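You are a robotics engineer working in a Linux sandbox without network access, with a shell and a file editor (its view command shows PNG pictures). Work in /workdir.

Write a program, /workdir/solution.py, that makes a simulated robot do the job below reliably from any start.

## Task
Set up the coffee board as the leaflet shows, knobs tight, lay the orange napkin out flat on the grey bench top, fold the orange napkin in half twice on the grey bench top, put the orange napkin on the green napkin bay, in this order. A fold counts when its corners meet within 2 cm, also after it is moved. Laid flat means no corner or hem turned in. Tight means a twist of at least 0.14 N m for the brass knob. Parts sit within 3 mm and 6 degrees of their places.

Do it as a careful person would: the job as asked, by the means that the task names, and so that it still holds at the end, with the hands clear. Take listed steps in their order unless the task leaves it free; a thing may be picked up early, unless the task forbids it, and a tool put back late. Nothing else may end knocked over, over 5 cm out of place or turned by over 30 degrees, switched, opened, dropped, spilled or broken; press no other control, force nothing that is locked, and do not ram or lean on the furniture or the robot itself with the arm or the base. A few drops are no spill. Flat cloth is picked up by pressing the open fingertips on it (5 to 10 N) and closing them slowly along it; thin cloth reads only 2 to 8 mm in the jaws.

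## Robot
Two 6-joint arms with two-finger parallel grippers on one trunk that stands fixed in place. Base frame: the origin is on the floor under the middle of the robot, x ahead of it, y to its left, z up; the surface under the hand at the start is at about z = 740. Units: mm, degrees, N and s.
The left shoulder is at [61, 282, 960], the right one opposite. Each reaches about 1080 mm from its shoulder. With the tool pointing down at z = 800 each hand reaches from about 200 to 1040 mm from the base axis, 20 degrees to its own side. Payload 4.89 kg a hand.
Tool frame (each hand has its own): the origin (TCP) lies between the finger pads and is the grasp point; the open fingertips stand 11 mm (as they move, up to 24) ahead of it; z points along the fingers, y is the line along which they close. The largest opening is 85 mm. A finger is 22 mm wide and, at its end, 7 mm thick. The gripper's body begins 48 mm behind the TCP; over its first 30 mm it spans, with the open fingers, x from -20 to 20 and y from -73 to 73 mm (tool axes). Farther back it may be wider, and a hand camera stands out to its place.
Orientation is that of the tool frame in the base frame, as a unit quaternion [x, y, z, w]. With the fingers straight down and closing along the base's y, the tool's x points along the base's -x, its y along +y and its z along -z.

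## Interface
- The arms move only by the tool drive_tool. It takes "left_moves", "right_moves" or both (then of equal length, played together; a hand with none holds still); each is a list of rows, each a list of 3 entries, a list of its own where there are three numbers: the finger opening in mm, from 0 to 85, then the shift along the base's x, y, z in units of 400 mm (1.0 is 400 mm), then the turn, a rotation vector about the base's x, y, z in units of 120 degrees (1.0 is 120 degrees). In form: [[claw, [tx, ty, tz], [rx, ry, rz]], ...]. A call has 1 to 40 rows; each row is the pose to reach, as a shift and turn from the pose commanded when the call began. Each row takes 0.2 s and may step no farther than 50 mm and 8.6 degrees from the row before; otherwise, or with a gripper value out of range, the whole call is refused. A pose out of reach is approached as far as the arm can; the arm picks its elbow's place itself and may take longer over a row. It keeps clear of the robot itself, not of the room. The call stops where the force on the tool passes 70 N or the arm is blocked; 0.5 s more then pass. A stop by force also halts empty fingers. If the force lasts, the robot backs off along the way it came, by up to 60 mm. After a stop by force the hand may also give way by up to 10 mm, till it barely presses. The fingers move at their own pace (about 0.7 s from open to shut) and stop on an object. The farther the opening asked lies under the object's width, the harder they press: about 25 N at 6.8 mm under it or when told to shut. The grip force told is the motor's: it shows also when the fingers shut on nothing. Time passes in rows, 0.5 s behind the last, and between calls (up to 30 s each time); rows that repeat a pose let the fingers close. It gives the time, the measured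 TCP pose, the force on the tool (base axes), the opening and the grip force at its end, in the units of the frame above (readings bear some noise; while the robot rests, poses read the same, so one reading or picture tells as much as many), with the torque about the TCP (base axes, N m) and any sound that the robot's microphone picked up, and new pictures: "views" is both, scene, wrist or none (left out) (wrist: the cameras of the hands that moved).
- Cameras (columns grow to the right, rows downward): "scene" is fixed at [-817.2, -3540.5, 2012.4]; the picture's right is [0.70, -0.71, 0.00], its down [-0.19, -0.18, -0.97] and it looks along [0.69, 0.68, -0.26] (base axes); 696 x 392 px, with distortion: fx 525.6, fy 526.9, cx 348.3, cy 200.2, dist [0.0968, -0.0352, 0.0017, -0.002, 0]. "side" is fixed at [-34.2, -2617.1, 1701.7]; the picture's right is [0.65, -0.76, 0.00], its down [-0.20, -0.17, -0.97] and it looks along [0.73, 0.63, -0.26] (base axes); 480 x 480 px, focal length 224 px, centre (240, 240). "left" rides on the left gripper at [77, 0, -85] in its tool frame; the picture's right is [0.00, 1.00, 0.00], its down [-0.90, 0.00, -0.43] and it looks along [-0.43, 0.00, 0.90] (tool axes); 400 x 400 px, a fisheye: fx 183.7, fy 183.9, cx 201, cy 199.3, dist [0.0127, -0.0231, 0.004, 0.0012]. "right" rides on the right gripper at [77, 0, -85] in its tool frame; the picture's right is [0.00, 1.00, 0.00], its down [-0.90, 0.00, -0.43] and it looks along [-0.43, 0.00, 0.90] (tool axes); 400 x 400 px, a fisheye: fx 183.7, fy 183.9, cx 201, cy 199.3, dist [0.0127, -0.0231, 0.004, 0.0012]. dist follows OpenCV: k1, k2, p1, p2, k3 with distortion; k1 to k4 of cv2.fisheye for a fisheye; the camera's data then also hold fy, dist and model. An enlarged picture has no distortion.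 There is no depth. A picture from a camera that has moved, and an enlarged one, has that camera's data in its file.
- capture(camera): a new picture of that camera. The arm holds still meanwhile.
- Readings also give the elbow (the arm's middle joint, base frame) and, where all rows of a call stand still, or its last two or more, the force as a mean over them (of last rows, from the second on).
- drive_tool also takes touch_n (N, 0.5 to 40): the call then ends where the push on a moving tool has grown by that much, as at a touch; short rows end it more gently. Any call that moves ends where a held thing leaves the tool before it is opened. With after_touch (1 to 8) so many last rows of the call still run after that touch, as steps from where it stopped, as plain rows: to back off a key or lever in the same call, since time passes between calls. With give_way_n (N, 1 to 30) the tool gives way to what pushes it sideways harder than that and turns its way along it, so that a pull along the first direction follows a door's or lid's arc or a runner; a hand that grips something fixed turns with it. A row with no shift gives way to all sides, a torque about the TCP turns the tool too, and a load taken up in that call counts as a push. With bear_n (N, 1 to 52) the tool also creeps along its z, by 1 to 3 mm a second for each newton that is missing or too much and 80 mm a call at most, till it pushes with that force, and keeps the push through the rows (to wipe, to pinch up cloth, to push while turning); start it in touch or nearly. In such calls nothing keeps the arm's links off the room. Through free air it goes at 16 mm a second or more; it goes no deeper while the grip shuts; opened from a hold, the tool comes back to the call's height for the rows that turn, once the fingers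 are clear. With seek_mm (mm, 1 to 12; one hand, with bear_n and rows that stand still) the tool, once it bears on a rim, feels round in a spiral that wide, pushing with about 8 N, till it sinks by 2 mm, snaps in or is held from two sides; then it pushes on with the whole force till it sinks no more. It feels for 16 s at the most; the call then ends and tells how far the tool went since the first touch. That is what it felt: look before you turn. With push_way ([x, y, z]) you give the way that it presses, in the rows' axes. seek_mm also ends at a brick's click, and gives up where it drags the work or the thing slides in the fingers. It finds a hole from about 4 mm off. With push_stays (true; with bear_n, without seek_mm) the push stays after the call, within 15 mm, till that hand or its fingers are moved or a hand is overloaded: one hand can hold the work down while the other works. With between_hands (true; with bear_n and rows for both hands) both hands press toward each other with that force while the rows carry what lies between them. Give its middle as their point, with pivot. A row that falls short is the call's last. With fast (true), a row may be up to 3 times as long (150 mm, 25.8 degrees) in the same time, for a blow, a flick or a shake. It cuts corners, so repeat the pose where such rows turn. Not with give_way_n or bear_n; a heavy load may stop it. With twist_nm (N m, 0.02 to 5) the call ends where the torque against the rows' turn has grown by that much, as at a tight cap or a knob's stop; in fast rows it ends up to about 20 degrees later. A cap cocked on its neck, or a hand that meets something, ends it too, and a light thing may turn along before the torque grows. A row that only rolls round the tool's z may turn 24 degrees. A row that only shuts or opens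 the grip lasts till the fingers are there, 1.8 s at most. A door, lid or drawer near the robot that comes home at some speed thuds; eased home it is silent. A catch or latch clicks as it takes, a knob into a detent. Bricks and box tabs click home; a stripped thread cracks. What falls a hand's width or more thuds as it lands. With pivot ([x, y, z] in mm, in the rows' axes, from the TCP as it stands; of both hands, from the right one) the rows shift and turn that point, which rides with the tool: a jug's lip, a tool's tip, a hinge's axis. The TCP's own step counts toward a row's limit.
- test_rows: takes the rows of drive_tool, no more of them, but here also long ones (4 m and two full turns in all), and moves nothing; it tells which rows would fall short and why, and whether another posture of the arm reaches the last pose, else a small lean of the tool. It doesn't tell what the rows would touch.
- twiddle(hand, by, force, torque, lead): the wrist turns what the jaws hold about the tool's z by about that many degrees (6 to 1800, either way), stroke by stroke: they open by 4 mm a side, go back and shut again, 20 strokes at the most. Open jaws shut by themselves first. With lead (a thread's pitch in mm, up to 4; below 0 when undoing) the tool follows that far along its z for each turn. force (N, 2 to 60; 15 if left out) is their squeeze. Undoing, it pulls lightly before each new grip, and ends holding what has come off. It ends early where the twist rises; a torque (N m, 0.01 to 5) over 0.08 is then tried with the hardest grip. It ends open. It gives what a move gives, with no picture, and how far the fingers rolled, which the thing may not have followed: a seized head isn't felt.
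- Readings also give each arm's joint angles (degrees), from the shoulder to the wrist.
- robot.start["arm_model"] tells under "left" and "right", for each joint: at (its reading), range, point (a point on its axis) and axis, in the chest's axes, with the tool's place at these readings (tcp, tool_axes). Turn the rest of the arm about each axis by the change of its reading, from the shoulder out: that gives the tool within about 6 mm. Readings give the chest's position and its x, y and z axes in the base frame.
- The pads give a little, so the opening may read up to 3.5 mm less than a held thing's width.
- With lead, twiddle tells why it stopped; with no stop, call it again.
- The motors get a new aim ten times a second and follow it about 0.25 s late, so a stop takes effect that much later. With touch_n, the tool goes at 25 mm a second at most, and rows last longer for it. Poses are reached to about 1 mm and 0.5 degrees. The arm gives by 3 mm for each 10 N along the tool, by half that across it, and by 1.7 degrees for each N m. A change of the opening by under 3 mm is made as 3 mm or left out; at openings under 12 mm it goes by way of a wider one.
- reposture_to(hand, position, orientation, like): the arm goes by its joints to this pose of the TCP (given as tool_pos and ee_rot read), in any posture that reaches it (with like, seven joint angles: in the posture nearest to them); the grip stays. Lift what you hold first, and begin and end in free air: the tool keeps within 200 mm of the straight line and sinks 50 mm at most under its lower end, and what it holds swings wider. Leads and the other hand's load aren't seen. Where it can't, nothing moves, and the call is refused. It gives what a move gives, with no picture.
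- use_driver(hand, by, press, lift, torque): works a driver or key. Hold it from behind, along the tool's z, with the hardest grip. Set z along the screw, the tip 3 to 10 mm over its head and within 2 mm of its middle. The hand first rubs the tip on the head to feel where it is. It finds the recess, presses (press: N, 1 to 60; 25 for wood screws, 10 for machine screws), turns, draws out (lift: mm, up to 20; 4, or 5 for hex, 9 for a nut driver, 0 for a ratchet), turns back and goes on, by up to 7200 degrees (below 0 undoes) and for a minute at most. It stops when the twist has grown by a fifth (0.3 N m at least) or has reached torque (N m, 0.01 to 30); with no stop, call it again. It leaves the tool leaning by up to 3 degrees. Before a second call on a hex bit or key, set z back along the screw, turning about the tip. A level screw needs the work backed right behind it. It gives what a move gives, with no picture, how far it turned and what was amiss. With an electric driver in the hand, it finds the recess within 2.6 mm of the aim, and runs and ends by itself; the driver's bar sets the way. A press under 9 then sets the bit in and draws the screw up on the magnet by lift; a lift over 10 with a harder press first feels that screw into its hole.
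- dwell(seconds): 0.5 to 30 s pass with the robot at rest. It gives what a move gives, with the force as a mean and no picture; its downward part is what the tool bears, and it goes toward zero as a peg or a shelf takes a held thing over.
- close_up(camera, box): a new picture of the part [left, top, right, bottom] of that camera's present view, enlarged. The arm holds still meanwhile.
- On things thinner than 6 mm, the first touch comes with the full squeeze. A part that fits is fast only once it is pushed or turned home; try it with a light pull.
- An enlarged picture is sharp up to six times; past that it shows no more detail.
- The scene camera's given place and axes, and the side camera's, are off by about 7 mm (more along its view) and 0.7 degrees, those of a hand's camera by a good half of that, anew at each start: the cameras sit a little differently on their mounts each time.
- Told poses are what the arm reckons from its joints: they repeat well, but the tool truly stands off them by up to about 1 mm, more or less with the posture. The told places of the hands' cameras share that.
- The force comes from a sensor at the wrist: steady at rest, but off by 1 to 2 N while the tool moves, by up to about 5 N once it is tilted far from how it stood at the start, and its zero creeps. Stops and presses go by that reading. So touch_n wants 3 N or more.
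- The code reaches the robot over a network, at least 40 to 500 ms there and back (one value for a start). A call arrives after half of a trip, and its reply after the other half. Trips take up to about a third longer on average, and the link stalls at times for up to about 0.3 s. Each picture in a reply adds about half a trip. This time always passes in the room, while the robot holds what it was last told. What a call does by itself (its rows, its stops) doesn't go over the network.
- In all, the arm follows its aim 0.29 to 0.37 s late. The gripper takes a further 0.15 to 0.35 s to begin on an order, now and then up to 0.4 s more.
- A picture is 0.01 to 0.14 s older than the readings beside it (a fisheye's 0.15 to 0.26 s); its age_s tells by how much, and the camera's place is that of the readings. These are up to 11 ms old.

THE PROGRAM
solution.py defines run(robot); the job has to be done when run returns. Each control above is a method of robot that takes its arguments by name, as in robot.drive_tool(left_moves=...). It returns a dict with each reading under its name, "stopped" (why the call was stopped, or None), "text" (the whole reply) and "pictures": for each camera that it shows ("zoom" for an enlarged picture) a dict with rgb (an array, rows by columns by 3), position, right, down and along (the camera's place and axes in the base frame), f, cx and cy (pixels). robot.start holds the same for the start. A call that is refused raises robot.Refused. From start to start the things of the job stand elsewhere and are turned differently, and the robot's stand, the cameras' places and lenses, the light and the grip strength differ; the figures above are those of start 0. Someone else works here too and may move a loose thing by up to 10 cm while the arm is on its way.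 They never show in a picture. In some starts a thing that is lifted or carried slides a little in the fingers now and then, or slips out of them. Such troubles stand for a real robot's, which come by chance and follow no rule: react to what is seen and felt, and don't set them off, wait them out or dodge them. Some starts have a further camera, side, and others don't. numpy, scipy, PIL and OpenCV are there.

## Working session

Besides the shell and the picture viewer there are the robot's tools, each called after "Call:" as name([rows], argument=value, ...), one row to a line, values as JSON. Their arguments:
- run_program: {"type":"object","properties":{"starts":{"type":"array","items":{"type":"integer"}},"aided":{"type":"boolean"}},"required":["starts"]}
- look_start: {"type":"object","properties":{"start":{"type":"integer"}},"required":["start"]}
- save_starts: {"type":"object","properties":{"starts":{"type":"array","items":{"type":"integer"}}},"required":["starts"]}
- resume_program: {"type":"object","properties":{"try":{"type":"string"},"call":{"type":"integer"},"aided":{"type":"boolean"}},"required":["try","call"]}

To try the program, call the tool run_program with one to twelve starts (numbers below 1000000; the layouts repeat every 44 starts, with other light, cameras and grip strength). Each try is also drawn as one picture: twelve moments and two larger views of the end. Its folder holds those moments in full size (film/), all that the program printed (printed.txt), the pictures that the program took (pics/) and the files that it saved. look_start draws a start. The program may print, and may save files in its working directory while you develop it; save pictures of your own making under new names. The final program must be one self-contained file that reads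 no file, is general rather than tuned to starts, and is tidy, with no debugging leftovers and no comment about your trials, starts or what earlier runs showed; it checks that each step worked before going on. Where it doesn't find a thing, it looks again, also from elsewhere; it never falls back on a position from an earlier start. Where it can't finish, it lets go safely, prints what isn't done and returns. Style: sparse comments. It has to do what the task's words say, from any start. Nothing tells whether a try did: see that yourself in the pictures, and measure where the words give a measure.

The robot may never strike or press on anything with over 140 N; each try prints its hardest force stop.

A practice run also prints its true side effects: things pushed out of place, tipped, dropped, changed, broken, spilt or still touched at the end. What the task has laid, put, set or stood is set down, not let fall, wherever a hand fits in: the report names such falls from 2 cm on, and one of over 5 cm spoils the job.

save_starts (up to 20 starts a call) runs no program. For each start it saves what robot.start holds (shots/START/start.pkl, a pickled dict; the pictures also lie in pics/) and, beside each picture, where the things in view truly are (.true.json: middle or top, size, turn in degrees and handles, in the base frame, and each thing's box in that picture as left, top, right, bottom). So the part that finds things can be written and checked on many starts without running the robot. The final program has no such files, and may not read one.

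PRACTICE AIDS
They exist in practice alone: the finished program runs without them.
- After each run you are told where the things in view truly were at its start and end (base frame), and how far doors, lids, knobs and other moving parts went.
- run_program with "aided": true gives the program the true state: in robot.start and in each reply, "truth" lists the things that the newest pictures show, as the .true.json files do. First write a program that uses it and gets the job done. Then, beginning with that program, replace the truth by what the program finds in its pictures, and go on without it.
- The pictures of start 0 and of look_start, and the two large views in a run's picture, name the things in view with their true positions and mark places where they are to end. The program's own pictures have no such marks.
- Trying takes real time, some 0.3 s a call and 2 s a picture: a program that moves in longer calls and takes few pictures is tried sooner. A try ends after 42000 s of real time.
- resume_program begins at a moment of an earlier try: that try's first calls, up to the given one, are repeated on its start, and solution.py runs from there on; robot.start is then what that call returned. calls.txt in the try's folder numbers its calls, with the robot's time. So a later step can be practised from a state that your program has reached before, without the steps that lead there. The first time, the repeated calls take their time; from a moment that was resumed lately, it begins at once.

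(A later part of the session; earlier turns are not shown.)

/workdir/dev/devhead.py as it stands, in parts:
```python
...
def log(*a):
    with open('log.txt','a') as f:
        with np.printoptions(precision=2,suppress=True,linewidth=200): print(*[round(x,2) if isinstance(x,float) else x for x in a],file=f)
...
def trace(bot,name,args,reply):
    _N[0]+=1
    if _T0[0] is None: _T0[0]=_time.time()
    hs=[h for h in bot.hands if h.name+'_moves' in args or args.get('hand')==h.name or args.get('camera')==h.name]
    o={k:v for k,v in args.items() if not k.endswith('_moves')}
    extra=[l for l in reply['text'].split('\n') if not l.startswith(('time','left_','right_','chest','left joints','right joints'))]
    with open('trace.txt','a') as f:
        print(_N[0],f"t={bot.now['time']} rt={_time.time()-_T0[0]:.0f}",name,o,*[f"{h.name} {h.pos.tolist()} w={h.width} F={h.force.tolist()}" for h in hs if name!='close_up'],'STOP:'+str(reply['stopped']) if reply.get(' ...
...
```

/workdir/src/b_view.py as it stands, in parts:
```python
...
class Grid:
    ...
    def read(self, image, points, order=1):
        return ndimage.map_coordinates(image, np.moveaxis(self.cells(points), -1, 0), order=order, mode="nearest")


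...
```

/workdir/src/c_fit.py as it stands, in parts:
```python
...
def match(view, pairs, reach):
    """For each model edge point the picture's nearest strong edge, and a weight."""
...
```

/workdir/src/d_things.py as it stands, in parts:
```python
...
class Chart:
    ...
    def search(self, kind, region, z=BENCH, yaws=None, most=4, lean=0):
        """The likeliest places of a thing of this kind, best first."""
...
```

```bash
cd /workdir; awk '/^FLAT/{f=1} f' runs/085_start141/log.txt | cut -c1-230 | head -70; ls runs/085_start141 | grep "^s" | tr '\n' ' '; cat dev/naph.py
```

```text
FLAT 1941.4
s49 t1943 c756 folds 0 sh 0.98 size [274,270] yaw 2 at [633,-49] sq [264,100] | open 0.96 sides [273,266,271,269] diag 384 379 z [2,10,3,8]
s50 t1965 c764 lined sh 0.99 size [272,275] yaw 1 at [632,-135] sq [261,101] | open 0.95 sides [274,268,273,266] diag 385 380 z [2,11,3,6]
   edge x [-20,242,240,-24] true-est [[26,1,0]] [[31,-2,-1]] [[26,-6,0]] [[23,-5,-3]]
  scoop [(0.0, array([-1.9, -0.2,  0.9])), (0.0, array([ 0.4,  1.7, -0.3]))]
 trouble a corner of the napkin missed the pads
s51 t2035 c789 folds 0 sh 0.97 size [277,269] yaw -1 at [677,-138] sq [256,101] | open 0.95 sides [263,267,271,267] diag 384 371 z [2,11,3,8]
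s52 t2055 c797 lined sh 0.99 size [276,271] yaw -1 at [640,-141] sq [260,99] | open 0.96 sides [271,268,275,265] diag 386 377 z [2,11,4,4]
   edge x [-19,241,240,-25] true-est [[22,3,1]] [[29,5,-2]] [[28,-2,0]] [[25,-3,-1]]
  scoop [(0.0, array([-1.4,  0. ,  0.8])), (0.0, array([ 0. ,  1.4, -0.1]))]
 trouble a corner of the napkin missed the pads
s53 t2126 c822 folds 0 sh 0.99 size [276,270] yaw 0 at [672,-139] sq [263,100] | open 0.97 sides [273,268,271,269] diag 385 379 z [2,10,3,8]
s54 t2145 c830 lined sh 0.99 size [275,271] yaw -1 at [639,-144] sq [262,100] | open 0.97 sides [271,268,274,266] diag 386 377 z [2,11,4,4]
   edge x [-20,242,239,-24] true-est [[29,4,1]] [[33,2,-1]] [[30,-5,-1]] [[26,-2,-3]]
  scoop [(0.0, array([-1.3,  0.4,  0.9])), (0.0, array([ 0.4,  1.6, -0.1]))]
 trouble a corner of the napkin missed the pads
s55 t2216 c855 folds 0 sh 0.99 size [277,270] yaw -1 at [676,-140] sq [265,103] | open 0.95 sides [273,267,271,269] diag 385 378 z [2,10,3,9]
s56 t2236 c863 lined sh 0.98 size [276,270] yaw 0 at [636,-142] sq [261,99] | open 0.96 sides [272,267,269,267] diag 385 376 z [2,11,3,5]
   edge x [-19,244,238,-25] true-est [[21,4,0]] [[25,4,-1]] [[29,-3,-1]] [[25,-7,-2]]
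  scoop [(0.0, array([-1.4, -0.1,  0.7])), (0.0, array([ 0.2,  1.7, -0.3]))]
 trouble a corner of the napkin missed the pads
s57 t2307 c888 folds 0 sh 0.99 size [276,271] yaw -2 at [667,-136] sq [264,100] | open 0.97 sides [274,267,269,269] diag 385 378 z [2,10,3,8]
s58 t2326 c896 lined sh 0.99 size [276,271] yaw 1 at [637,-141] sq [262,99] | open 0.97 sides [272,268,273,266] diag 385 378 z [2,11,4,4]
   edge x [-19,243,239,-25] true-est [[17,0,4]] [[23,7,-1]] [[29,1,0]] [[25,-6,-3]]
  scoop [(0.0, array([-1.6,  0. ,  0.4])), (0.0, array([-0.9,  1.6,  0.3]))]
 trouble a corner of the napkin missed the pads
s59 t2397 c921 folds 0 sh 0.99 size [277,271] yaw 3 at [668,-141] sq [265,98] | open 0.97 sides [273,267,271,270] diag 386 379 z [2,10,4,8]
s60 t2416 c929 lined sh 0.99 size [276,271] yaw 1 at [639,-141] sq [261,100] | open 0.96 sides [272,267,275,266] diag 386 378 z [2,11,4,4]
   edge x [-19,243,240,-25] true-est [[35,2,0]] [[38,-3,-1]] [[32,-9,1]] [[30,-5,-1]]
  scoop [(0.0, array([-1.3,  0.4,  0.8])), (0.0, array([-0.6,  1.5, -0.1]))]
 trouble a corner of the napkin missed the pads
s61 t2487 c954 folds 0 sh 0.99 size [277,271] yaw -1 at [682,-143] sq [265,102] | open 0.98 sides [273,267,270,270] diag 385 378 z [2,10,4,8]
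s62 t2507 c962 lined sh 0.99 size [276,272] yaw -2 at [646,-146] sq [263,99] | open 0.97 sides [271,267,274,268] diag 386 378 z [2,11,4,5]
   edge x [-21,242,241,-23] true-est [[32,4,1]] [[32,-20,-2]] [[4,-24,0]] [[1,2,-4]]
  scoop [(0.0, array([-1. ,  0.3,  0.5])), (1.6, array([-0.5,  1.6,  0.5]))]
 trouble a corner of the napkin missed the pads
s63 t2578 c987 folds 0 sh 0.99 size [275,272] yaw -3 at [656,-158] sq [262,100] | open 0.97 sides [274,267,269,269] diag 384 378 z [2,10,4,8]
s64 t2597 c995 lined sh 1.00 size [275,272] yaw -3 at [647,-154] sq [264,100] | open 0.98 sides [273,266,272,270] diag 385 380 z [2,11,5,8]
   edge x [-22,243,240,-22] true-est [[12,5,0]] [[14,-7,-3]] [[-1,-12,1]] [[-4,2,-17]]
  scoop [(1.6, array([-1.1,  0.6,  1.1])), (1.6, array([-0.8,  1.8,  3.6]))]
   scooped c1004 [10,18,-24]#3 [0,4,-26]#2 [1.6, 1.6] sides [272,265,264,263] diag 379 373 z [2,11,17,8]
   expected x [185,182] true-est [[8,-14,2]] [[-11,-19,11]]
   far x [188,168] true-est [[5,1,0]] [[3,2,10]]
   placed c1009 [6,-26,-26]#3 [-1,-1,-26]#2 [1.6, 1.6] PAIRS [-27,-1,25]=37 [2,9,23]=25 top 33
   out c1011 [-1,-1,-26]#2 [1.6] PAIRS [-8,3,2]=9 [2,9,23]=25 top 33
   out c1013 [] PAIRS [-8,3,2]=9 [4,2,2]=5 top 11
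   free c1015 [] PAIRS [-8,3,2]=9 [4,2,2]=5 top 11
s66 t2658 c1018 folds 1 sh 0.50 size [138,276] yaw -3 at [591,-166] sq [130,105] | open 0.5 PAIRS [-8,3,2]=9 [4,2,2]=5 top 11
   GAPE 45 0.9 PAIRS [-8,3,2]=9 [4,2,2]=5 top 11
   GAPE -45 11.1 PAIRS [-8,3,2]=9 [4,2,2]=5 top 11
FORCED True
  pinch 24 0.0 [('left', 0.0, np.float64(-0.1))]
  pinch 36 0.0 [('left', 2.0, np.float64(-0.3))]
s67 t2751 c1043 look sh 0.25 size [105,249] yaw -39 at [670,22] sq [113,105] | open 0.27 PAIRS [1,-11,0]=11 [39,-12,0]=41 top 49
  hem [(2.5, [768, 102], [667, -66]), (2.8, [768, 102], [556, -38])]
  pinch 40 0.44 [('left', 6.5, np.float64(-0.4)), ('right', 2.3, np.float64(0.6))]
   pinched c1047 [5,25,1]#3 [26,-33,12]#1 [6.5, 2.3] PAIRS [22,-18,6]=29 [42,-5,0]=42 top 48
  taut 130.2 166.8 [(2.0, np.float64(-2.5)), (2.3, np.float64(3.0))]
   laid c1050 [-4,28,-1]#3 [54,100,1]#2 [2.0, 2.3] sides [143,61,216,206] diag 99 276 z [6,1,3,7]
s69 t2783 c1055 look sh 0.46 size [228,229] yaw 12 at [727,-27] sq [141,140] | open 0.46 sides [143,61,238,237] diag 100 295 z [6,1,3,4]
  hem [(1.2, [813, 104], [599, 21]), (1.9, [813, 104], [720, -145])]
s71 t2803 c1063 look sh 0.46 size [208,256] yaw 44 at [620,-28] sq [112,108] | open 0.46 sides [157,62,232,241] diag 111 288 z [6,1,3,3]
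  hem [(0.6, [603, 133], [536, -91]), (0.8, [603, 133], [767, -61])]
  pinch 40 0.5 [('left', 2.3, np.float64(-0.1)), ('right', 1.6, np.float64(0.2))]
   pinched c1067 [0,14,10]#3 [9,-24,9]#0 [2.3, 1.6] sides [159,62,194,164] diag 103 252 z [3,1,3,1]
  taut 130.6 173.4 [(2.3, np.float64(-1.6)), (1.6, np.float64(1.7))]
   laid c1070 [-1,17,2]#3 [6,-23,-5]#0 [2.3, 1.6] sides [249,233,158,212] diag 290 304 z [8,0,1,1]
s73 t2834 c1075 look sh 0.80 size [266,250] yaw 1 at [608,8] sq [216,121] | open 0.79 sides [257,233,155,242] diag 310 310 z [11,0,1,1]
   est [220. 213. 225. 251.] [315. 327.] [11.  3.  6. -4.]
  hem [(2.2, [706, 130], [741, -88]), (2.8, [491, 104], [485, -111])]
s01_look.png s02_round.png s03_look.png s04_round.png s05_look.png s06_round.png s07_look.png s08_round.png s09_look.png s10_round.png s11_look.png s12_round.png s13_look.png s14_round.png s15_look.png s16_round.png s17_look.png s18_round.png s19_look.png s20_round.png s21_look.png s22_round.png s23_look.png s24_round.png s25_look.png s26_round.png s27_look.png s28_round.png s29_look.png s30_round.png s31_look.png s32_round.png s33_look.png s34_round.png s35_look.png s36_round.png s37_look.png s38_round.png s39_look.png s40_look.png s41_look.png s42_look.png s43_look.png s44_look.png s45_look.png s46_look.png s47_look.png s48_look.png s49_folds.png s50_lined.png s51_folds.png s52_lined.png s53_folds.png s54_lined.png s55_folds.png s56_lined.png s57_folds.png s58_lined.png s59_folds.png s60_lined.png s61_folds.png s62_lined.png s63_folds.png s64_lined.png s65_far.png s66_folds.png s67_look.png s68_round.png s69_look.png s70_round.png s71_look.png s72_round.png s73_look.png s74_round.png s75_look.png s76_round.png s77_look.png s78_round.png s79_look.png s80_round.png s81_look.png s82_round.png s83_look.png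 s84_round.png solution.py # ---- napkin dev helpers
_S=[0]
def _nap(scene):
    t=true(scene.bot,'orange napkin')
    return (np.array(t[0]['own_corners'],float),t[0]) if t else (None,None)
def _fmt(A): return str(np.round(A).astype(int).tolist()).replace(' ','')
def sketch(scene,sheet,tag,marks=()):
    C,t=_nap(scene); v=sheet.views[-1]; r=max(110,sheet.size.max()/2+50) if tag!='far' else 200; g=Grid.around(sheet.place.pos,r,r/150)
    im=v.sample(v.project(g.points(sheet.level)))[:301,:301][::-1,::-1,::-1].astype(np.uint8).copy()
    px=lambda p:tuple(int(x) for x in 300-g.cells(p)[::-1])
    for p in sheet.outline[::3]: cv2.circle(im,px(p),0,(0,255,255),-1)
    for k,a in zip(*sheet.tips()): cv2.putText(im,str(int(a)),px(sheet.outline[k]),0,.4,(0,0,0))
    for p in marks: cv2.circle(im,px(p),5,(0,255,0),2)
    txt=f'{tag} sh {sheet.share:.2f} size {_fmt(sheet.size)} yaw {sheet.place.yaw:.0f} at {_fmt(sheet.place.pos[:2])} sq {_fmt(sheet.squareness())}'
    if C is not None:
        for i,p in enumerate(C):
            q=px(v.lift(v.project(p),sheet.level)); cv2.circle(im,q,2,(255,0,0),-1); cv2.putText(im,f'{i}:{int(p[2]-740)}',(q[0]-8,q[1]+13),0,.4,(255,0,0))
        txt+=f" | open {t['lies_open']} "+_state(C,t)
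    _S[0]+=1
    if tag not in('round','far'): log(f's{_S[0]} t{int(scene.bot.now["time"])} c{_N[0]}',txt)
    cv2.putText(im,f"{_S[0]} {tag} {t['lies_open'] if t else round(sheet.share,2)}",(2,16),0,.55,(0,0,0),2); cv2.imwrite(f's{_S[0]:02d}_{tag.split()[0]}.png',im)
    if tag not in('round','lined'):
        for w in sheet.views: keep('sheet_'+tag.split()[0],w,C)
def _state(C,t):
    d=norm(C[:,None]-C)
    if d.max()<70: return f'SPREAD {d.max():.0f} xy {norm((C[:,None]-C)[...,:2]).max():.0f} '+_fmt(C-at(C.mean(0),740))+_fmt(C.mean(0)[:2])+f" top {t['top_z']-740:.0f}"
    s=norm(C-np.roll(C,-1,0))
    for k in (0,1):
        if max(s[k],s[k+2])<70: return 'PAIRS '+' '.join(_fmt((lambda a,b:a-b if a[2]>b[2] else b-a)(C[i],C[(i+1)%4]))+f'={s[i]:.0f}' for i in sorted((k,k+2),key=lambda i:-C[i,1]))+f" top {t['top_z']-740:.0f}"
    return f'sides {_fmt(s)} diag {d[0,2]:.0f} {d[1,3]:.0f} z {_fmt(C[:,2]-740)}'
def held(scene,tag):
    C,t=_nap(scene)
    if C is None: return
    hs=[h for h in scene.bot.hands if h.claw==0 and h.width>.7]
    rel=[_fmt(frame(*h.turn[:2]).inv().apply(C[norm(C-h.pos).argmin()]-h.pos)-tip(0)*UP)+f'#{norm(C-h.pos).argmin()}' for h in hs]
    log('  ',tag,f'c{_N[0]}',*rel,[h.width for h in hs],_state(C,t))
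def judge(scene,tag,corners):
    C,t=_nap(scene)
    if C is not None: log('  ',tag,'x',_fmt(corners[:,0]-scene.front-4),'true-est',*[_fmt(C[norm(C-c)<max(25,norm(C-c).min()+.1)]-c) for c in corners])
class Capped(Exception): pass
_CAP=[1e9]; _trace0=trace
def trace(bot,name,args,reply):
    _trace0(bot,name,args,reply)
    if bot.now['time']>_CAP[0]: log('CAPPED'); raise Capped()
def board_done(sc):
    b=sc.bot; log('BOARD DONE',b.now['time'],f'c{_N[0]}'); _CAP[0]=b.now['time']+_NAPCAP
    log('STATE',repr(dict(things=[(t.kind.name,t.place.pos.round(2).tolist(),round(float(t.place.yaw),2)) for t in sc.things],fronts=[float(sc.front)],hands=[(h.mount.round(3).tolist(),h.white.tolist()) for h in b.hands])))
_NAPCAP=2600
def gaped(view,bearing,g):
    t=true(view.hand.bot,'orange napkin'); C=np.array(t[0]['own_corners'],float) if t else None
    keep('corner_out',view,C); log('   GAPE',bearing,round(float(g),1),_state(C,t[0]) if t else '')
```

```bash
cd /workdir; sed -n 752,800p runs/085_start141/trace.txt | cut -c1-260; grep -h "edge x" runs/085*/log.txt runs/075*/log.txt | cut -c1-120 | awk '{print $5,$6,$7,$8}' | head -120
```

```text
752 t=1941.4 rt=3546 close_up {'camera': 'left', 'box': [49, 42, 246, 238]}  
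753 t=1941.4 rt=3547 close_up {'camera': 'right', 'box': [152, 40, 350, 237]}  
754 t=1943.9 rt=3548 drive_tool {} left [652.8, 102.0, 1039.9] w=85.1 F=[-0.6, -0.5, 1.4] right [653.2, -198.6, 1039.4] w=85.1 F=[-1.1, 0.3, 0.2]  ['head pan, tilt: [13.2, 50.0]']
755 t=1943.9 rt=3549 close_up {'camera': 'left', 'box': [49, 42, 245, 238]}  
756 t=1943.9 rt=3549 close_up {'camera': 'right', 'box': [152, 40, 350, 238]}  
757 t=1948.8 rt=3553 drive_tool {} left [430.0, 649.6, 1010.0] w=85.1 F=[-0.6, -0.8, 1.4]  ['head pan, tilt: [13.2, 50.0]']
758 t=1952.7 rt=3555 drive_tool {} right [640.0, -154.0, 839.7] w=80.5 F=[-1.3, 0.1, 1.2]  ['head pan, tilt: [13.2, 50.0]']
759 t=1954.7 rt=3557 drive_tool {} right [638.7, -154.2, 756.0] w=80.5 F=[-1.6, 0.7, 1.1]  ['head pan, tilt: [13.2, 50.0]']
760 t=1958.5 rt=3565 drive_tool {'bear_n': 4} right [639.0, -245.3, 753.5] w=80.8 F=[-1.7, 1.8, 3.7]  ['head pan, tilt: [13.2, 50.0]']
761 t=1960.3 rt=3567 drive_tool {} right [638.6, -245.3, 812.6] w=80.5 F=[-1.0, 0.8, 0.2]  ['head pan, tilt: [13.2, 50.0]']
762 t=1965.1 rt=3570 drive_tool {} left [654.0, 9.8, 1039.9] w=85.1 F=[-0.3, -0.4, 1.4] right [655.0, -290.2, 1039.7] w=85.1 F=[-1.4, 0.7, 0.2]  ['head pan, tilt: [13.2, 50.0]']
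763 t=1965.1 rt=3571 close_up {'camera': 'left', 'box': [49, 42, 246, 239]}  
764 t=1965.1 rt=3571 close_up {'camera': 'right', 'box': [152, 41, 350, 238]}  
765 t=1968.8 rt=3573 drive_tool {} right [430.1, -470.0, 1009.9] w=85.1 F=[-1.2, 0.7, 0.3]  ['head pan, tilt: [13.2, 50.0]']
766 t=1971.6 rt=3575 drive_tool {} left [545.5, -132.4, 839.8] w=79.9 F=[-0.3, -0.5, 1.5]  ['head pan, tilt: [13.2, 50.0]']
767 t=1973.6 rt=3577 drive_tool {} left [544.9, -133.0, 756.1] w=79.9 F=[-0.6, -0.8, 1.5]  ['head pan, tilt: [13.2, 50.0]']
768 t=1976.4 rt=3582 drive_tool {'bear_n': 4} left [496.5, -131.2, 752.9] w=80.5 F=[0.7, 0.0, 4.2]  ['head pan, tilt: [13.2, 50.0]']
769 t=1978.2 rt=3584 drive_tool {} left [495.9, -131.1, 812.2] w=79.9 F=[-0.6, -0.2, 1.4]  ['head pan, tilt: [13.2, 50.0]']
770 t=1982.2 rt=3587 drive_tool {} left [477.3, 69.7, 899.5] w=79.9 F=[-0.6, -0.1, 1.0] right [477.1, -337.9, 900.7] w=78.5 F=[-0.4, 0.4, 0.0]  ['head pan, tilt: [13.2, 50.0]']
771 t=1985.4 rt=3588 drive_tool {} left [459.8, 13.6, 830.1] w=79.9 F=[-1.1, 0.4, 0.7] right [459.7, -281.7, 829.3] w=78.5 F=[0.1, 1.3, -0.1]  ['head pan, tilt: [13.2, 50.0]']
772 t=1988.7 rt=3590 drive_tool {} left [459.6, -37.6, 735.4] w=79.9 F=[-1.6, 0.2, 0.4] right [459.8, -230.8, 735.5] w=78.5 F=[0.5, 0.8, -0.3]  ['head pan, tilt: [13.2, 50.0]']
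773 t=1993.3 rt=3596 drive_tool {} left [452.7, -6.4, 756.6] w=0.0 F=[-1.9, -0.2, 0.9] right [452.0, -261.1, 756.4] w=0.0 F=[0.4, 1.7, -0.3]  ['head pan, tilt: [13.2, 50.0]']
774 t=1995.9 rt=3600 drive_tool {} left [460.0, -37.0, 749.4] w=77.9 F=[-1.7, -0.1, 1.0] right [460.3, -231.2, 749.5] w=78.5 F=[0.3, 0.6, -0.5]  ['head pan, tilt: [13.2, 50.0]']
775 t=1997.5 rt=3601 drive_tool {} left [459.7, -37.1, 749.4] w=77.9 F=[-1.7, -0.1, 0.7]  ['head pan, tilt: [13.2, 50.0]']
776 t=2004.8 rt=3606 drive_tool {} left [445.1, 22.6, 960.6] w=77.9 F=[-0.8, -0.8, 1.2]  ['head pan, tilt: [13.2, 50.0]']
777 t=2006.4 rt=3607 drive_tool {} right [460.0, -231.1, 749.6] w=78.5 F=[0.3, 1.0, -0.5]  ['head pan, tilt: [13.2, 50.0]']
778 t=2013.6 rt=3612 drive_tool {} right [445.1, -290.5, 959.9] w=78.5 F=[-1.2, 1.0, 0.2]  ['head pan, tilt: [13.2, 50.0]']
779 t=2016.1 rt=3613 drive_tool {} left [603.5, 15.4, 1039.6] w=85.1 F=[-0.8, -1.0, 1.1] right [604.2, -284.8, 1040.2] w=85.1 F=[-1.6, 0.8, 0.6]  ['head pan, tilt: [13.2, 50.0]']
780 t=2016.1 rt=3614 close_up {'camera': 'left', 'box': [49, 42, 245, 238]}  
781 t=2016.1 rt=3614 close_up {'camera': 'right', 'box': [153, 40, 350, 238]}  
782 t=2021.2 rt=3618 drive_tool {} left [430.0, 649.8, 1010.1] w=85.1 F=[-0.2, -0.9, 1.3]  ['head pan, tilt: [13.2, 50.0]']
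783 t=2024.0 rt=3620 drive_tool {} right [718.7, -134.7, 839.8] w=80.5 F=[-1.3, 0.7, 0.8]  ['head pan, tilt: [13.2, 50.0]']
784 t=2026.1 rt=3622 drive_tool {} right [719.5, -135.4, 755.7] w=80.5 F=[-1.7, 0.5, 1.0]  ['head pan, tilt: [13.2, 50.0]']
785 t=2029.3 rt=3628 drive_tool {'bear_n': 4} right [784.3, -134.9, 753.6] w=80.5 F=[-3.0, 0.3, 3.3]  ['head pan, tilt: [13.2, 50.0]']
786 t=2031.1 rt=3631 drive_tool {} right [784.2, -135.0, 812.5] w=80.5 F=[-1.4, 1.2, 0.2]  ['head pan, tilt: [13.2, 50.0]']
787 t=2035.8 rt=3634 drive_tool {} left [695.0, 13.0, 1040.0] w=85.1 F=[-0.3, -0.7, 1.4] right [695.0, -286.7, 1039.5] w=85.1 F=[-1.7, 0.9, 0.3]  ['head pan, tilt: [13.2, 50.0]']
788 t=2035.8 rt=3635 close_up {'camera': 'left', 'box': [49, 42, 245, 238]}  
789 t=2035.8 rt=3635 close_up {'camera': 'right', 'box': [152, 40, 349, 237]}  
790 t=2041.2 rt=3639 drive_tool {} left [430.0, 650.0, 1009.8] w=85.1 F=[-0.5, -1.1, 1.3]  ['head pan, tilt: [13.2, 50.0]']
791 t=2044.0 rt=3641 drive_tool {} right [569.7, -144.9, 839.9] w=80.5 F=[-1.6, 0.8, 0.7]  ['head pan, tilt: [13.2, 50.0]']
792 t=2046.0 rt=3643 drive_tool {} right [570.0, -144.1, 756.4] w=80.5 F=[-1.4, 0.4, 0.8]  ['head pan, tilt: [13.2, 50.0]']
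793 t=2048.8 rt=3649 drive_tool {'bear_n': 4} right [529.9, -146.9, 753.7] w=80.8 F=[-0.5, 0.6, 3.7]  ['head pan, tilt: [13.2, 50.0]']
794 t=2050.7 rt=3651 drive_tool {} right [529.9, -146.8, 812.6] w=80.5 F=[-1.4, 0.5, 0.5]  ['head pan, tilt: [13.2, 50.0]']
795 t=2055.4 rt=3654 drive_tool {} left [654.5, 11.1, 1040.1] w=85.1 F=[-0.9, -0.7, 1.3] right [654.1, -290.1, 1039.5] w=85.1 F=[-1.9, 0.4, 0.0]  ['head pan, tilt: [13.2, 50.0]']
796 t=2055.4 rt=3655 close_up {'camera': 'left', 'box': [49, 42, 245, 238]}  
797 t=2055.4 rt=3655 close_up {'camera': 'right', 'box': [152, 40, 350, 238]}  
798 t=2059.1 rt=3658 drive_tool {} right [430.2, -469.5, 1010.1] w=85.1 F=[-1.2, 0.8, 0.4]  ['head pan, tilt: [13.2, 50.0]']
799 t=2061.9 rt=3660 drive_tool {} left [551.6, -138.5, 840.0] w=79.9 F=[-0.6, -0.4, 1.3]  ['head pan, tilt: [13.2, 50.0]']
800 t=2063.9 rt=3661 drive_tool {} left [551.8, -139.6, 755.9] w=79.9 F=[-0.6, -0.5, 1.7]  ['head pan, tilt: [13.2, 50.0]']
[[6,-1,-14]] [[7,1,-1]] [[6,-1,-1]] [[1,-4,-6]]
[[-4,1,-9]] [[5,2,2]] [[6,1,1]] [[2,-3,2]]
[[-1,-2,-7],[0,4,-6]] [[4,2,-1],[1,2,-2]] [[5,134,1],[2,134,0]] [[3,120,-27]]
[[0,-3,-12],[2,2,-4],[-2,-1,-4],[1,-5,-15]] [[-127,2,-14]] [[-134,130,-19]] [[0,132
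[[5,1,-13]] [[9,8,-2]] [[13,6,0]] [[10,-3,-11]]
[[-1,0,-13],[-2,2,-1]] [[8,-2,-7],[9,-1,-1]] [[3,129,-1]] [[7,131,-11]]
[[0,-3,-2],[6,-2,-11],[3,0,-7],[0,1,-7]] [[-126,1,-15]] [[-128,133,-20]] [[1,129,-5
[[2,4,-3]] [[11,-2,4]] [[8,-1,5]] [[6,-4,-2]]
[[0,4,-6],[-4,0,-5]] [[9,0,-1],[4,2,0]] [[6,130,4]] [[0,131,4]]
[[-2,1,-4],[4,5,-3],[2,0,-4],[-1,-2,-3]] [[-129,4,-9]] [[-134,132,-10]] [[-3,130,-8
[[4,0,-11]] [[8,12,0]] [[20,8,0]] [[20,-7,0]]
[[4,-2,-1],[7,1,-17]] [[2,5,0],[5,-5,9]] [[1,122,5]] [[6,131,2]]
[[5,3,0]] [[14,5,3]] [[22,5,0]] [[16,-6,1]]
[[-5,-7,-11],[-4,-2,-7]] [[1,1,2],[-3,2,2]] [[0,130,2]] [[-5,123,-3]]
[[6,3,-1],[4,-1,-10],[5,-5,-10],[0,0,-4]] [[-123,4,-13]] [[-129,130,-15]] [[5,130,-
[[1,3,-4]] [[7,-1,0]] [[5,-1,0]] [[1,-3,2]]
[[-1,3,-5],[-3,-6,-9]] [[4,-2,0],[1,-3,0]] [[0,129,-2]] [[4,126,-15]]
[[0,1,-2],[0,-6,-10],[2,-8,-10],[6,0,0]] [[-126,3,-4]] [[-131,129,-17]] [[4,126,-16
[[2,1,-6]] [[8,0,0]] [[8,2,0]] [[5,-1,3]]
[[2,3,-9],[2,-1,-19]] [[-1,4,0],[7,1,-2]] [[5,131,1]] [[2,132,-16]]
[[-1,1,-2],[1,-2,5],[4,-8,-18],[0,0,-9]] [[-127,-6,-22]] [[-131,130,-17]] [[3,129,-
[[-1,1,-1]] [[8,0,-1]] [[5,-1,1]] [[2,0,0]]
[[2,0,-12],[0,3,-8]] [[4,2,0],[5,2,-4]] [[0,133,4],[1,133,0]] [[8,133,-15]]
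[[-2,-4,-2],[-2,0,-4],[2,-1,-7],[2,-1,-10]] [[-129,0,-10]] [[-132,135,-10]] [[-1,12
[[0,1,-4]] [[5,5,0]] [[7,0,0]] [[2,-4,-4]]
[[0,-1,-9],[1,2,-10]] [[5,-3,0],[5,-4,0]] [[2,130,0]] [[4,133,-7]]
[[5,0,-12],[-1,0,-4],[-3,-4,1],[6,-1,-12]] [[-129,2,-11]] [[-130,134,-17]] [[-4,129
[[26,1,0]] [[31,-2,-1]] [[26,-6,0]] [[23,-5,-3]]
[[22,3,1]] [[29,5,-2]] [[28,-2,0]] [[25,-3,-1]]
[[29,4,1]] [[33,2,-1]] [[30,-5,-1]] [[26,-2,-3]]
[[21,4,0]] [[25,4,-1]] [[29,-3,-1]] [[25,-7,-2]]
[[17,0,4]] [[23,7,-1]] [[29,1,0]] [[25,-6,-3]]
[[35,2,0]] [[38,-3,-1]] [[32,-9,1]] [[30,-5,-1]]
[[32,4,1]] [[32,-20,-2]] [[4,-24,0]] [[1,2,-4]]
[[12,5,0]] [[14,-7,-3]] [[-1,-12,1]] [[-4,2,-17]]
[[1,2,-8]] [[10,8,-4]] [[12,2,-1]] [[5,-5,-3]]
[[0,4,-4],[0,3,-10]] [[7,0,-2],[5,-1,-2]] [[4,129,-4]] [[0,133,-13]]
[[6,3,-7],[0,2,-5],[-2,1,-3],[7,0,-8]] [[-127,0,-14]] [[-130,133,-14]] [[4,132,-6]]
[[11,3,-18]] [[5,7,1]] [[14,4,-4]] [[5,-5,-6]]
[[10,-9,13],[0,0,-2]] [[11,-3,0],[6,2,0]] [[10,127,1]] [[11,119,15]]
[[-3,-10,-10],[1,3,-7],[0,-2,-13],[-3,-7,-10]] [[-131,6,-6]] [[-136,125,-14]] [[-2,
[[4,3,-9]] [[6,2,1]] [[4,1,3]] [[-1,-2,-4]]
[[1,-5,-7],[-1,1,-4]] [[5,-15,-1],[2,-1,2]] [[4,118,-3]] [[2,127,-12]]
[[11,-5,-14]] [[8,0,-2]] [[5,0,2]] [[2,-3,-4]]
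[[-3,1,-19],[4,0,-5]] [[2,2,3],[1,-1,2]] [[0,131,-5]] [[10,124,-2]]
[[2,1,-10],[4,0,-10],[1,-1,-2],[0,-6,-10]] [[-127,-1,-15]] [[-133,128,-13]] [[3,126
[[6,4,-3]] [[14,-6,0]] [[3,-10,2]] [[1,-2,-4]]
[[5,4,-11]] [[7,0,0]] [[4,-4,-2]] [[-2,-2,-2]]
[[0,3,2],[-4,0,-7]] [[5,-2,1],[4,-3,-4]] [[4,131,0]] [[0,131,-11]]
[[0,2,-8],[5,1,-7],[9,0,-12],[1,-1,-2]] [[-123,1,-20]] [[-127,134,-20]] [[-1,134,-3
[[2,1,-10]] [[8,-2,1]] [[5,-4,-1]] [[1,-3,-2]]
[[4,1,-12]] [[9,1,0]] [[5,-2,0]] [[4,-3,-9]]
[[2,3,-6],[0,-1,-13]] [[5,-3,1],[7,-4,1]] [[5,128,-2]] [[3,128,-20]]
[[-2,1,-10],[2,0,-13],[3,1,-14],[0,2,-3]] [[-130,3,-6]] [[-133,136,-13],[-132,137,- 
[[6,2,-11]] [[6,0,2]] [[7,-1,-2]] [[2,-3,-4]]
[[1,0,1]] [[6,0,3]] [[11,-2,-6]] [[6,-3,-8]]
[[2,2,-6],[1,0,-5]] [[6,-4,-11],[4,-1,2]] [[1,126,0]] [[3,133,-5]]
[[11,2,-17],[-1,-2,-5],[-1,2,-5],[4,4,-7]] [[-125,1,-18]] [[-126,135,-18]] [[-3,128
[[1,2,-10]] [[4,-13,2]] [[4,-1,0]] [[4,-3,-9]]
[[-3,1,-4],[11,-5,-5]] [[4,-6,-4],[2,-1,2]] [[5,127,-12]] [[13,121,0]]
[[6,-1,-8],[0,-2,-7],[-1,0,-6],[7,-17,0]] [[-121,-13,-18]] [[-127,117,-10]] [[9,119
[[1,2,-1]] [[4,-3,3]] [[5,-1,0]] [[2,-3,-3]]
[[-2,-2,-5],[-1,0,-4]] [[2,-2,1],[2,0,3]] [[0,129,0]] [[-1,130,-1]]
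[[5,-1,-6],[4,0,-4],[0,1,-4],[-2,-3,-4]] [[-126,0,-21]] [[-130,132,-14]] [[-3,131,-
[[8,3,-20]] [[6,2,-1]] [[4,-2,-1]] [[-1,-3,-9]]
[[9,3,-20]] [[9,-3,1]] [[3,-6,0]] [[-1,-1,-7]]
[[4,3,-19]] [[2,1,1]] [[2,-3,0]] [[-2,-3,-6]]
[[-1,2,-2],[-2,-2,-10]] [[6,2,-2],[2,5,-2]] [[4,132,-11]] [[0,132,-7]]
[[5,1,-7],[2,-2,-8],[-1,1,-6],[1,-2,-4]] [[-127,2,-20]] [[-130,138,-11],[-133,135,- 
[[0,3,-7]] [[8,0,0]] [[3,-2,0]] [[2,-5,-11]]
[[-2,2,-2],[-4,-10,-11]] [[1,-2,-10],[1,3,4]] [[-4,128,-10]] [[-2,123,-22]]
[[4,-2,-2],[-1,2,-1],[-3,1,-1],[4,-1,3]] [[-128,-1,-10]] [[-130,129,-11]] [[4,129,-
[[9,2,-14]] [[12,0,-1]] [[8,0,2]] [[4,-3,-1]]
[[0,-3,-7],[0,2,3]] [[3,1,1],[5,-2,1]] [[5,129,3]] [[5,129,-12]]
[[3,-5,-1],[2,-3,-3],[6,-1,-2],[0,0,-3]] [[-127,1,-9]] [[-134,130,-8]] [[1,129,0]]
[[1,0,-7]] [[4,-2,0]] [[2,-6,1]] [[0,-3,-10]]
[[1,-1,-3],[12,-3,-20]] [[0,-1,-4],[3,1,2]] [[0,130,-8]] [[13,129,-15]]
[[3,1,-8]] [[6,0,7]] [[13,0,0]] [[10,-2,4]]
[[3,4,-12]] [[6,3,0]] [[7,-3,-1]] [[7,-2,-12]]
[[2,3,-11]] [[6,0,-1]] [[7,0,-1]] [[2,-1,0]]
[[-1,0,-5],[-2,1,-6]] [[4,0,1],[1,5,0]] [[1,128,-9]] [[1,135,-7]]
[[10,0,-3],[3,-2,-4],[1,2,-4],[-2,-2,0]] [[-120,3,-18]] [[-125,137,-10]] [[2,133,-3
[[4,5,-8]] [[11,-1,-1]] [[3,-3,0]] [[0,-3,-6]]
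[[0,2,-7],[-2,-2,-8]] [[5,-2,0],[3,0,1]] [[1,130,0]] [[0,130,-18]]
[[-1,2,-6],[-1,-4,-5],[5,-5,-9],[3,-6,-6]] [[-124,-4,-19]] [[-131,128,-18]] [[1,129
[[3,2,-8]] [[8,-2,-1]] [[4,-4,0]] [[1,-3,-3]]
[[-2,1,-4],[6,-2,-18]] [[1,-2,-1],[3,1,-1]] [[2,130,-7]] [[7,130,-21]]
[[5,-1,-11],[1,0,-11],[-2,1,-8],[-4,-7,2]] [[-125,0,-23]] [[-131,134,-12]] [[-6,128
[[0,3,-6]] [[8,4,-4]] [[6,-1,0]] [[4,-4,-11]]
[[0,0,-10],[-1,2,-5]] [[11,-8,-9],[7,-1,-1]] [[7,123,-10]] [[2,133,-7]]
[[0,-1,-1],[10,2,-7],[2,-1,-4],[-1,0,-3]] [[-123,2,-13]] [[-127,135,-13]] [[-2,132,
[[3,4,-8]] [[8,-1,0]] [[5,-2,-2]] [[2,-2,-6]]
[[-2,2,-2],[5,-1,-11]] [[2,-5,-10],[4,-1,1]] [[1,125,-4]] [[7,132,-14]]
[[8,-3,-7],[2,0,-2],[-1,1,-2],[1,-3,3]] [[-127,-1,-11]] [[-128,133,-8]] [[1,132,3]]
[[0,0,-14]] [[7,4,-1]] [[6,-2,0]] [[3,-5,-8]]
[[-1,-2,-16],[-3,2,-3]] [[8,-2,-3],[7,0,-2]] [[4,130,0]] [[5,133,-13]]
[[2,-1,-1],[6,-2,-6],[5,-2,-6],[-1,2,-6]] [[-127,1,-9]] [[-128,132,-17]] [[6,133,-7
```

```bash
cd /workdir; cat > /tmp/t2.py <<'E'
import re,glob,numpy as np
rows=[]
for d in sorted(glob.glob('runs/085_start*')+glob.glob('runs/075_start*')+glob.glob('runs/064_start*')+glob.glob('runs/074_start*')):
    try: T=open(d+'/trace.txt').read().splitlines(); L=open(d+'/log.txt').read().splitlines()
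    except: continue
    T={int(l.split()[0]):l for l in T if l.split() and l.split()[0].isdigit()}
    c=None
    for l in L:
        m=re.match(r's\d+ t\d+ c(\d+) (\w+ ?\d?)',l)
        if m: c=int(m[1]); sh=float(re.search(r'sh (\S+)',l)[1])
        if 'edge x' in l and sh>0.8:
            k=next((k for k in range(c,c+12) if k in T and "'bear_n': 4" in T[k]),None)
            if k is None: continue
            f=lambda k:eval(re.search(r'F=(\[.*?\])',T[k])[1])
            p=lambda k:eval(re.search(r'(?:left|right) (\[.*?\])',T[k])[1])
            e=[eval(x)[0][0] for x in l.split('true-est')[1].split()]
            rows.append((f(k-2)[2],f(k)[2]-f(k-2)[2],np.mean(e),p(k)[0]-p(k-1)[0],p(k)[2],d[5:], 'left' in T[k]))
for r in sorted(rows): print(*[round(x,1) if isinstance(x,float) else x for x in r])
E
python3 /tmp/t2.py; cat src/a_core.py
```

```text
-1.2 5.1 5.8 -50.9 753.8 064_start105 True
-0.8 6.0 5.8 -52.4 753.7 064_start99 True
-0.5 4.9 3.5 -48.0 753.6 085_start136 False
-0.4 4.0 4.0 -49.5 754.2 075_start129 True
-0.4 4.3 4.0 -48.0 753.8 064_start106 True
-0.4 4.7 4.5 -45.9 753.8 064_start95 True
-0.3 4.9 3.5 -46.1 753.6 085_start136 False
-0.3 5.1 5.5 -48.6 753.4 085_start148 True
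-0.2 4.1 2.2 -52.6 753.6 085_start115 True
-0.2 4.2 6.2 -54.0 753.2 074_start121 True
-0.2 4.9 5.8 -46.9 753.8 085_start136 False
-0.1 3.6 4.0 -45.5 753.5 085_start148 True
-0.1 4.6 3.0 -45.6 753.6 075_start113 True
-0.1 5.1 4.5 -46.5 753.7 075_start132 False
0.0 4.0 8.2 -47.1 752.8 075_start121 True
0.0 4.8 5.0 -51.6 753.8 085_start115 True
0.0 5.2 3.2 -51.2 753.1 085_start145 True
0.1 2.6 3.5 -47.2 753.9 085_start139 True
0.1 4.0 1.5 -58.4 753.9 075_start119 True
0.1 4.0 4.5 -44.6 754.0 075_start133 True
0.1 4.0 13.2 -51.6 753.1 074_start121 True
0.1 5.1 8.8 -48.1 753.9 085_start142 True
0.1 5.5 7.2 -50.7 753.9 074_start113 True
0.2 2.9 3.5 -48.6 753.9 085_start146 True
0.2 3.8 3.5 -48.8 753.6 064_start97 True
0.2 3.9 7.0 -50.0 753.8 064_start103 True
0.2 4.4 3.0 -47.8 753.5 064_start102 True
0.3 3.7 17.0 -61.1 753.6 074_start128 True
0.4 3.2 5.8 -48.8 754.2 075_start125 True
0.4 3.3 4.0 -39.7 753.9 075_start134 False
0.4 3.3 4.2 -47.9 753.8 075_start126 True
0.4 4.5 5.0 -44.2 753.1 074_start121 True
0.6 3.5 6.0 -51.2 754.2 074_start131 True
0.6 4.2 3.2 -50.5 753.7 075_start113 True
0.6 4.7 6.5 -51.8 753.0 085_start145 True
0.7 2.9 5.2 -60.3 753.8 085_start141 False
0.7 3.3 7.8 -46.5 753.8 074_start126 True
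0.7 3.3 8.0 -50.5 754.2 075_start125 True
0.7 4.5 4.2 -50.1 753.7 075_start119 True
0.7 4.5 9.2 -51.4 753.7 085_start123 True
0.7 4.7 5.0 -49.0 753.5 075_start119 True
0.8 3.3 4.5 -51.2 753.7 075_start128 True
0.8 4.2 6.0 -49.9 754.0 085_start146 True
0.8 4.5 3.8 -53.2 753.6 074_start128 True
0.9 2.8 8.2 -55.4 754.0 074_start119 True
0.9 4.3 4.5 -50.8 753.8 074_start132 False
1.0 2.1 7.0 -40.7 754.0 085_start142 True
1.0 2.5 3.5 -47.4 754.1 064_start100 False
1.0 2.6 5.2 -52.1 753.8 085_start149 True
1.0 2.8 6.8 -49.0 753.7 085_start123 True
1.0 3.3 1.8 -42.8 754.0 075_start125 True
1.0 4.0 5.2 -50.9 753.5 074_start127 True
1.3 1.9 3.2 -48.7 753.6 064_start96 True
1.3 2.4 6.0 -48.0 753.7 085_start149 True
1.3 2.6 25.0 -50.4 752.9 085_start141 True
1.3 2.8 23.5 -53.1 752.7 085_start141 True
1.3 3.0 26.0 -55.2 752.8 085_start141 True
1.3 3.9 3.2 -49.9 753.9 075_start120 True
1.4 2.1 11.5 -51.9 754.3 074_start125 True
1.4 2.5 17.2 -59.5 752.8 085_start141 True
1.4 3.0 13.0 -48.2 754.2 085_start125 True
1.5 2.7 26.5 -48.4 752.9 085_start141 True
1.6 2.3 29.5 -54.5 752.8 085_start141 True
1.7 2.0 4.0 -46.1 753.6 064_start98 True
1.8 1.8 33.8 -54.2 753.0 085_start141 True
1.9 1.7 20.0 -46.6 754.1 074_start125 True
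1.9 1.9 12.8 -50.0 753.8 074_start123 True
2.0 2.3 19.2 -51.7 753.8 074_start125 True
2.3 2.0 14.2 -51.5 754.2 085_start125 True
"""Sets up the coffee board, then flattens, folds and stows the napkin, by wrist cameras and touch."""
import itertools
import re

import cv2
import numpy as np
from scipy import ndimage
from scipy.spatial.transform import Rotation as Rot

UP = np.array([0.0, 0.0, 1.0])
DOWN = Rot.from_quat([0, 1, 0, 0])
BENCH = 740.0


class Trouble(Exception):
    """A step did not work, but may if it is tried again."""


class Lost(Exception):
    """The job cannot be finished."""


# ---------------------------------------------------------------- geometry

def norm(v):
    return np.linalg.norm(v, axis=-1)


def unit(v):
    v = np.asarray(v, float)
    return v / (norm(v)[..., None] + 1e-12)


def wrap(angle, period=360.0):
    return (angle + period / 2) % period - period / 2


def heading(v):
    return np.degrees(np.arctan2(v[1], v[0]))


def way(angle):
    a = np.radians(angle)
    return np.stack([np.cos(a), np.sin(a), np.zeros_like(a)], -1)


def at(p, z):
    return np.array([p[0], p[1], z], float)


def spin(angle):
    return Rot.from_euler("z", angle, degrees=True)


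def frame(yaw, tilt=0.0, roll=0.0):
    """Tool orientation: the camera faces yaw, and the fingers lean that way by tilt."""
    return spin(yaw) * Rot.from_euler("y", -tilt, degrees=True) * DOWN * spin(roll)


def turn_of(rot):
    """The yaw, tilt and roll of a leaning tool."""
    fingers = rot.apply(UP)
    turn = (heading(fingers), np.degrees(np.arccos(-fingers[2])))
    return *turn, heading((frame(*turn).inv() * rot).apply([1, 0, 0]))


# ---------------------------------------------------------------- arms

def tip(opening):
    """How far the fingertips stand ahead of the TCP."""
    return np.sqrt(57.15 ** 2 - (opening / 2 - 5) ** 2) - 32.2


class Hand:
    def __init__(self, bot, name):
        self.bot, self.name = bot, name
        self.side = 1 if name == "left" else -1
        model = bot.now["arm_model"][name]
        point, axis = np.array(model["point"]), np.array(model["axis"])
        self.base = point[0] + np.array(bot.now["chest position"])
        flat = point - np.outer(point @ axis[1], axis[1])
        self.span = norm(flat[3] - flat[1]) + norm(flat[4] - flat[3])
        self.offset = abs((point[6] - point[0]) @ axis[1])
        self.link = abs((point[6] - point[5]) @ axis[5])
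        self.length = abs((np.array(model["tcp"]) - point[5]) @ axis[6])
        self.turn = np.array([heading(self.rot.apply([-1, 0, 0])), 0.0, 0.0])
        self.claw = 85.0
        self.mount, self.white = np.zeros(6), None

    @property
    def pos(self):
        return np.array(self.bot.now[self.name + "_tool_pos"], float)

    @property
    def rot(self):
        return Rot.from_quat(self.bot.now[self.name + "_ee_rot"])

    @property
    def width(self):
        return self.bot.now[self.name + "_gripper_width"]

    @property
    def force(self):
        return np.array(self.bot.now[self.name + "_contact_force"], float)

    @property
    def other(self):
        return self.bot.right if self.side > 0 else self.bot.left

    def posture(self, pos, rot):
        """Reach to spare (mm), last joint's angle, wrist's side bend and the first wrist joint's place."""
        x, _, z = rot.as_matrix().T
        wrist = pos - self.length * z - self.base
        swing = heading(wrist) + self.side * np.degrees(np.arcsin(min(1.0, self.offset / norm(wrist[:2]))))
        ahead, across = way(swing), way(swing + 90)
        link = unit(np.cross(z, across))
        joint = wrist - self.link * link
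        stretch = np.hypot(joint @ ahead, joint[2])
        roll = np.degrees(np.arctan2(np.cross(-link, x) @ z, -link @ x))
        bend = np.degrees(np.arcsin(z @ across))
        return min(self.span - stretch, stretch - 230), roll, bend, self.base + joint - (joint @ across) * across

    def reaches(self, pos, turn, spare=6.0):
        slack, roll, bend, _ = self.posture(np.asarray(pos, float), frame(*turn))
        return slack > spare and abs(roll) < 170 and abs(bend) < 62

    def unwound(self, start, turn0, pos, turn):
        """The yaw to turn to, counted the way round that the last joint allows."""
        best = None
        for extra in (0, 360, -360):
            goal = np.array([turn0[0] + wrap(turn[0] - turn0[0]) + extra, turn[1], turn[2]])
            rolls = [self.posture(start + (pos - start) * s, frame(*(turn0 + (goal - turn0) * s)))[1]
                     for s in np.linspace(0, 1, 9)]
            worst = np.abs(np.degrees(np.unwrap(np.radians(rolls)))).max()
            if best is None or worst < best[0] - 1:
                best = (worst, goal)
        return best[1]

    def plan(self, stops, step=48.0, rows=None):
        """Rows through the stops; a stop is (position, turn or None, opening or None)."""
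        pos, turn, out = self.pos, self.turn.copy(), []
        lag = (self.rot * frame(*turn).inv()).as_rotvec()
        for k, stop in enumerate(stops):
            goal, aim, claw = (list(stop) + [None, None])[:3]
            goal = pos if goal is None else np.asarray(goal, float)
            aim = turn if aim is None else self.unwound(pos, turn, goal, (list(aim) + [0.0, 0.0])[:3])
            self.claw = self.claw if claw is None else float(np.clip(claw, 0, 85))
            change = np.abs(aim - turn)
            upright = max(abs(aim[1]), abs(turn[1])) < 1e-6 and norm(goal - pos) < 1e-6 and not lag.any()
            angle = np.hypot(change[0] + change[2], change[1]) + np.degrees(norm(lag))
            n = int(max(1, np.ceil(norm(goal - pos) / step), np.ceil(angle / (22 if upright else 8.3))))
            n = rows[k] if rows else n
            for s in np.arange(1, n + 1) / n:
                out.append((self.claw, pos + (goal - pos) * s,
                            Rot.from_rotvec(lag * (1 - s)) * frame(*(turn + (aim - turn) * s))))
            pos, turn, lag = goal, aim, np.zeros(3)
        self.turn = turn
        return out

    def go(self, *stops, step=48.0, **options):
        return self.bot.drive({self: self.plan(stops, step)}, **options)

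    def shift(self, by, rows=1, claw=None, **options):
        """A straight move counted from the commanded pose, for use in contact."""
        self.claw = self.claw if claw is None else float(np.clip(claw, 0, 85))
        moves = [[self.claw, list(np.asarray(by, float) * k / rows / 400), [0, 0, 0]] for k in range(1, rows + 1)]
        return self.bot.call("drive_tool", **{self.name + "_moves": moves}, **options)

    def grip(self, claw):
        self.shift([0, 0, 0], 2, claw)
        return self.width


class Bot:
    def __init__(self, robot):
        self.robot, self.now = robot, dict(robot.start)
        self.left, self.right = Hand(self, "left"), Hand(self, "right")
        self.hands, self.deadline = (self.left, self.right), 9000.0

    def call(self, name, **arguments):
        if self.now["time"] > self.deadline:
            self.deadline = np.inf
            raise Lost("it takes too long")
        try:
            reply = getattr(self.robot, name)(**arguments)
        except self.robot.Refused as refusal:
            raise Trouble(f"the robot refused {name}: {refusal}") from refusal
        self.now.update(reply)
        trace(self, name, arguments, reply)  #dev
        return reply

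    def drive(self, plans, on_cloth=False, **options):
        """Plays planned rows of one or both hands; cloth that brushes off a finger does not end the move."""
        base = {hand: (hand.pos, hand.rot) for hand in plans}
        total, first = max(len(rows) for rows in plans.values()), 0
        while True:
            moves, last = {hand: [] for hand in plans}, first
            while last < total and last - first < 40:
                rows = {hand: rows[min(last, len(rows) - 1)] for hand, rows in plans.items()}
                turns = {hand: (row[2] * base[hand][1].inv()).as_rotvec(degrees=True) for hand, row in rows.items()}
                if max(norm(t) for t in turns.values()) > 168:
                    break
                for hand, row in rows.items():
                    moves[hand].append([row[0], list((row[1] - base[hand][0]) / 400), list(turns[hand] / 120)])
                last += 1
            reply = self.call("drive_tool", **{hand.name + "_moves": rows for hand, rows in moves.items()}, **options)
            brushed = re.search(r"row (\d+).*left the tool", reply["stopped"] or "")
            if on_cloth and brushed:
                first, base = min(first + int(brushed[1]), last) - 1, {hand: (hand.pos, hand.rot) for hand in plans}
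            elif last >= total or reply["stopped"]:
                return reply
            else:
                first, base = last, {hand: rows[min(last, len(rows)) - 1][1:] for hand, rows in plans.items()}

    def together(self, left, right, step=48.0, **options):
        """Both hands pass their stops at the same moments."""
        counts = []
        for k in range(1, len(left) + 1):
            lengths = []
            for hand, stops in zip(self.hands, (left, right)):
                kept = hand.turn, hand.claw
                before = len(hand.plan(stops[:k - 1], step))
                hand.turn, hand.claw = kept
                lengths.append(len(hand.plan(stops[:k], step)) - before)
                hand.turn, hand.claw = kept
            counts.append(max(lengths))
        return self.drive({self.left: self.left.plan(left, rows=counts),
                           self.right: self.right.plan(right, rows=counts)}, **options)
```

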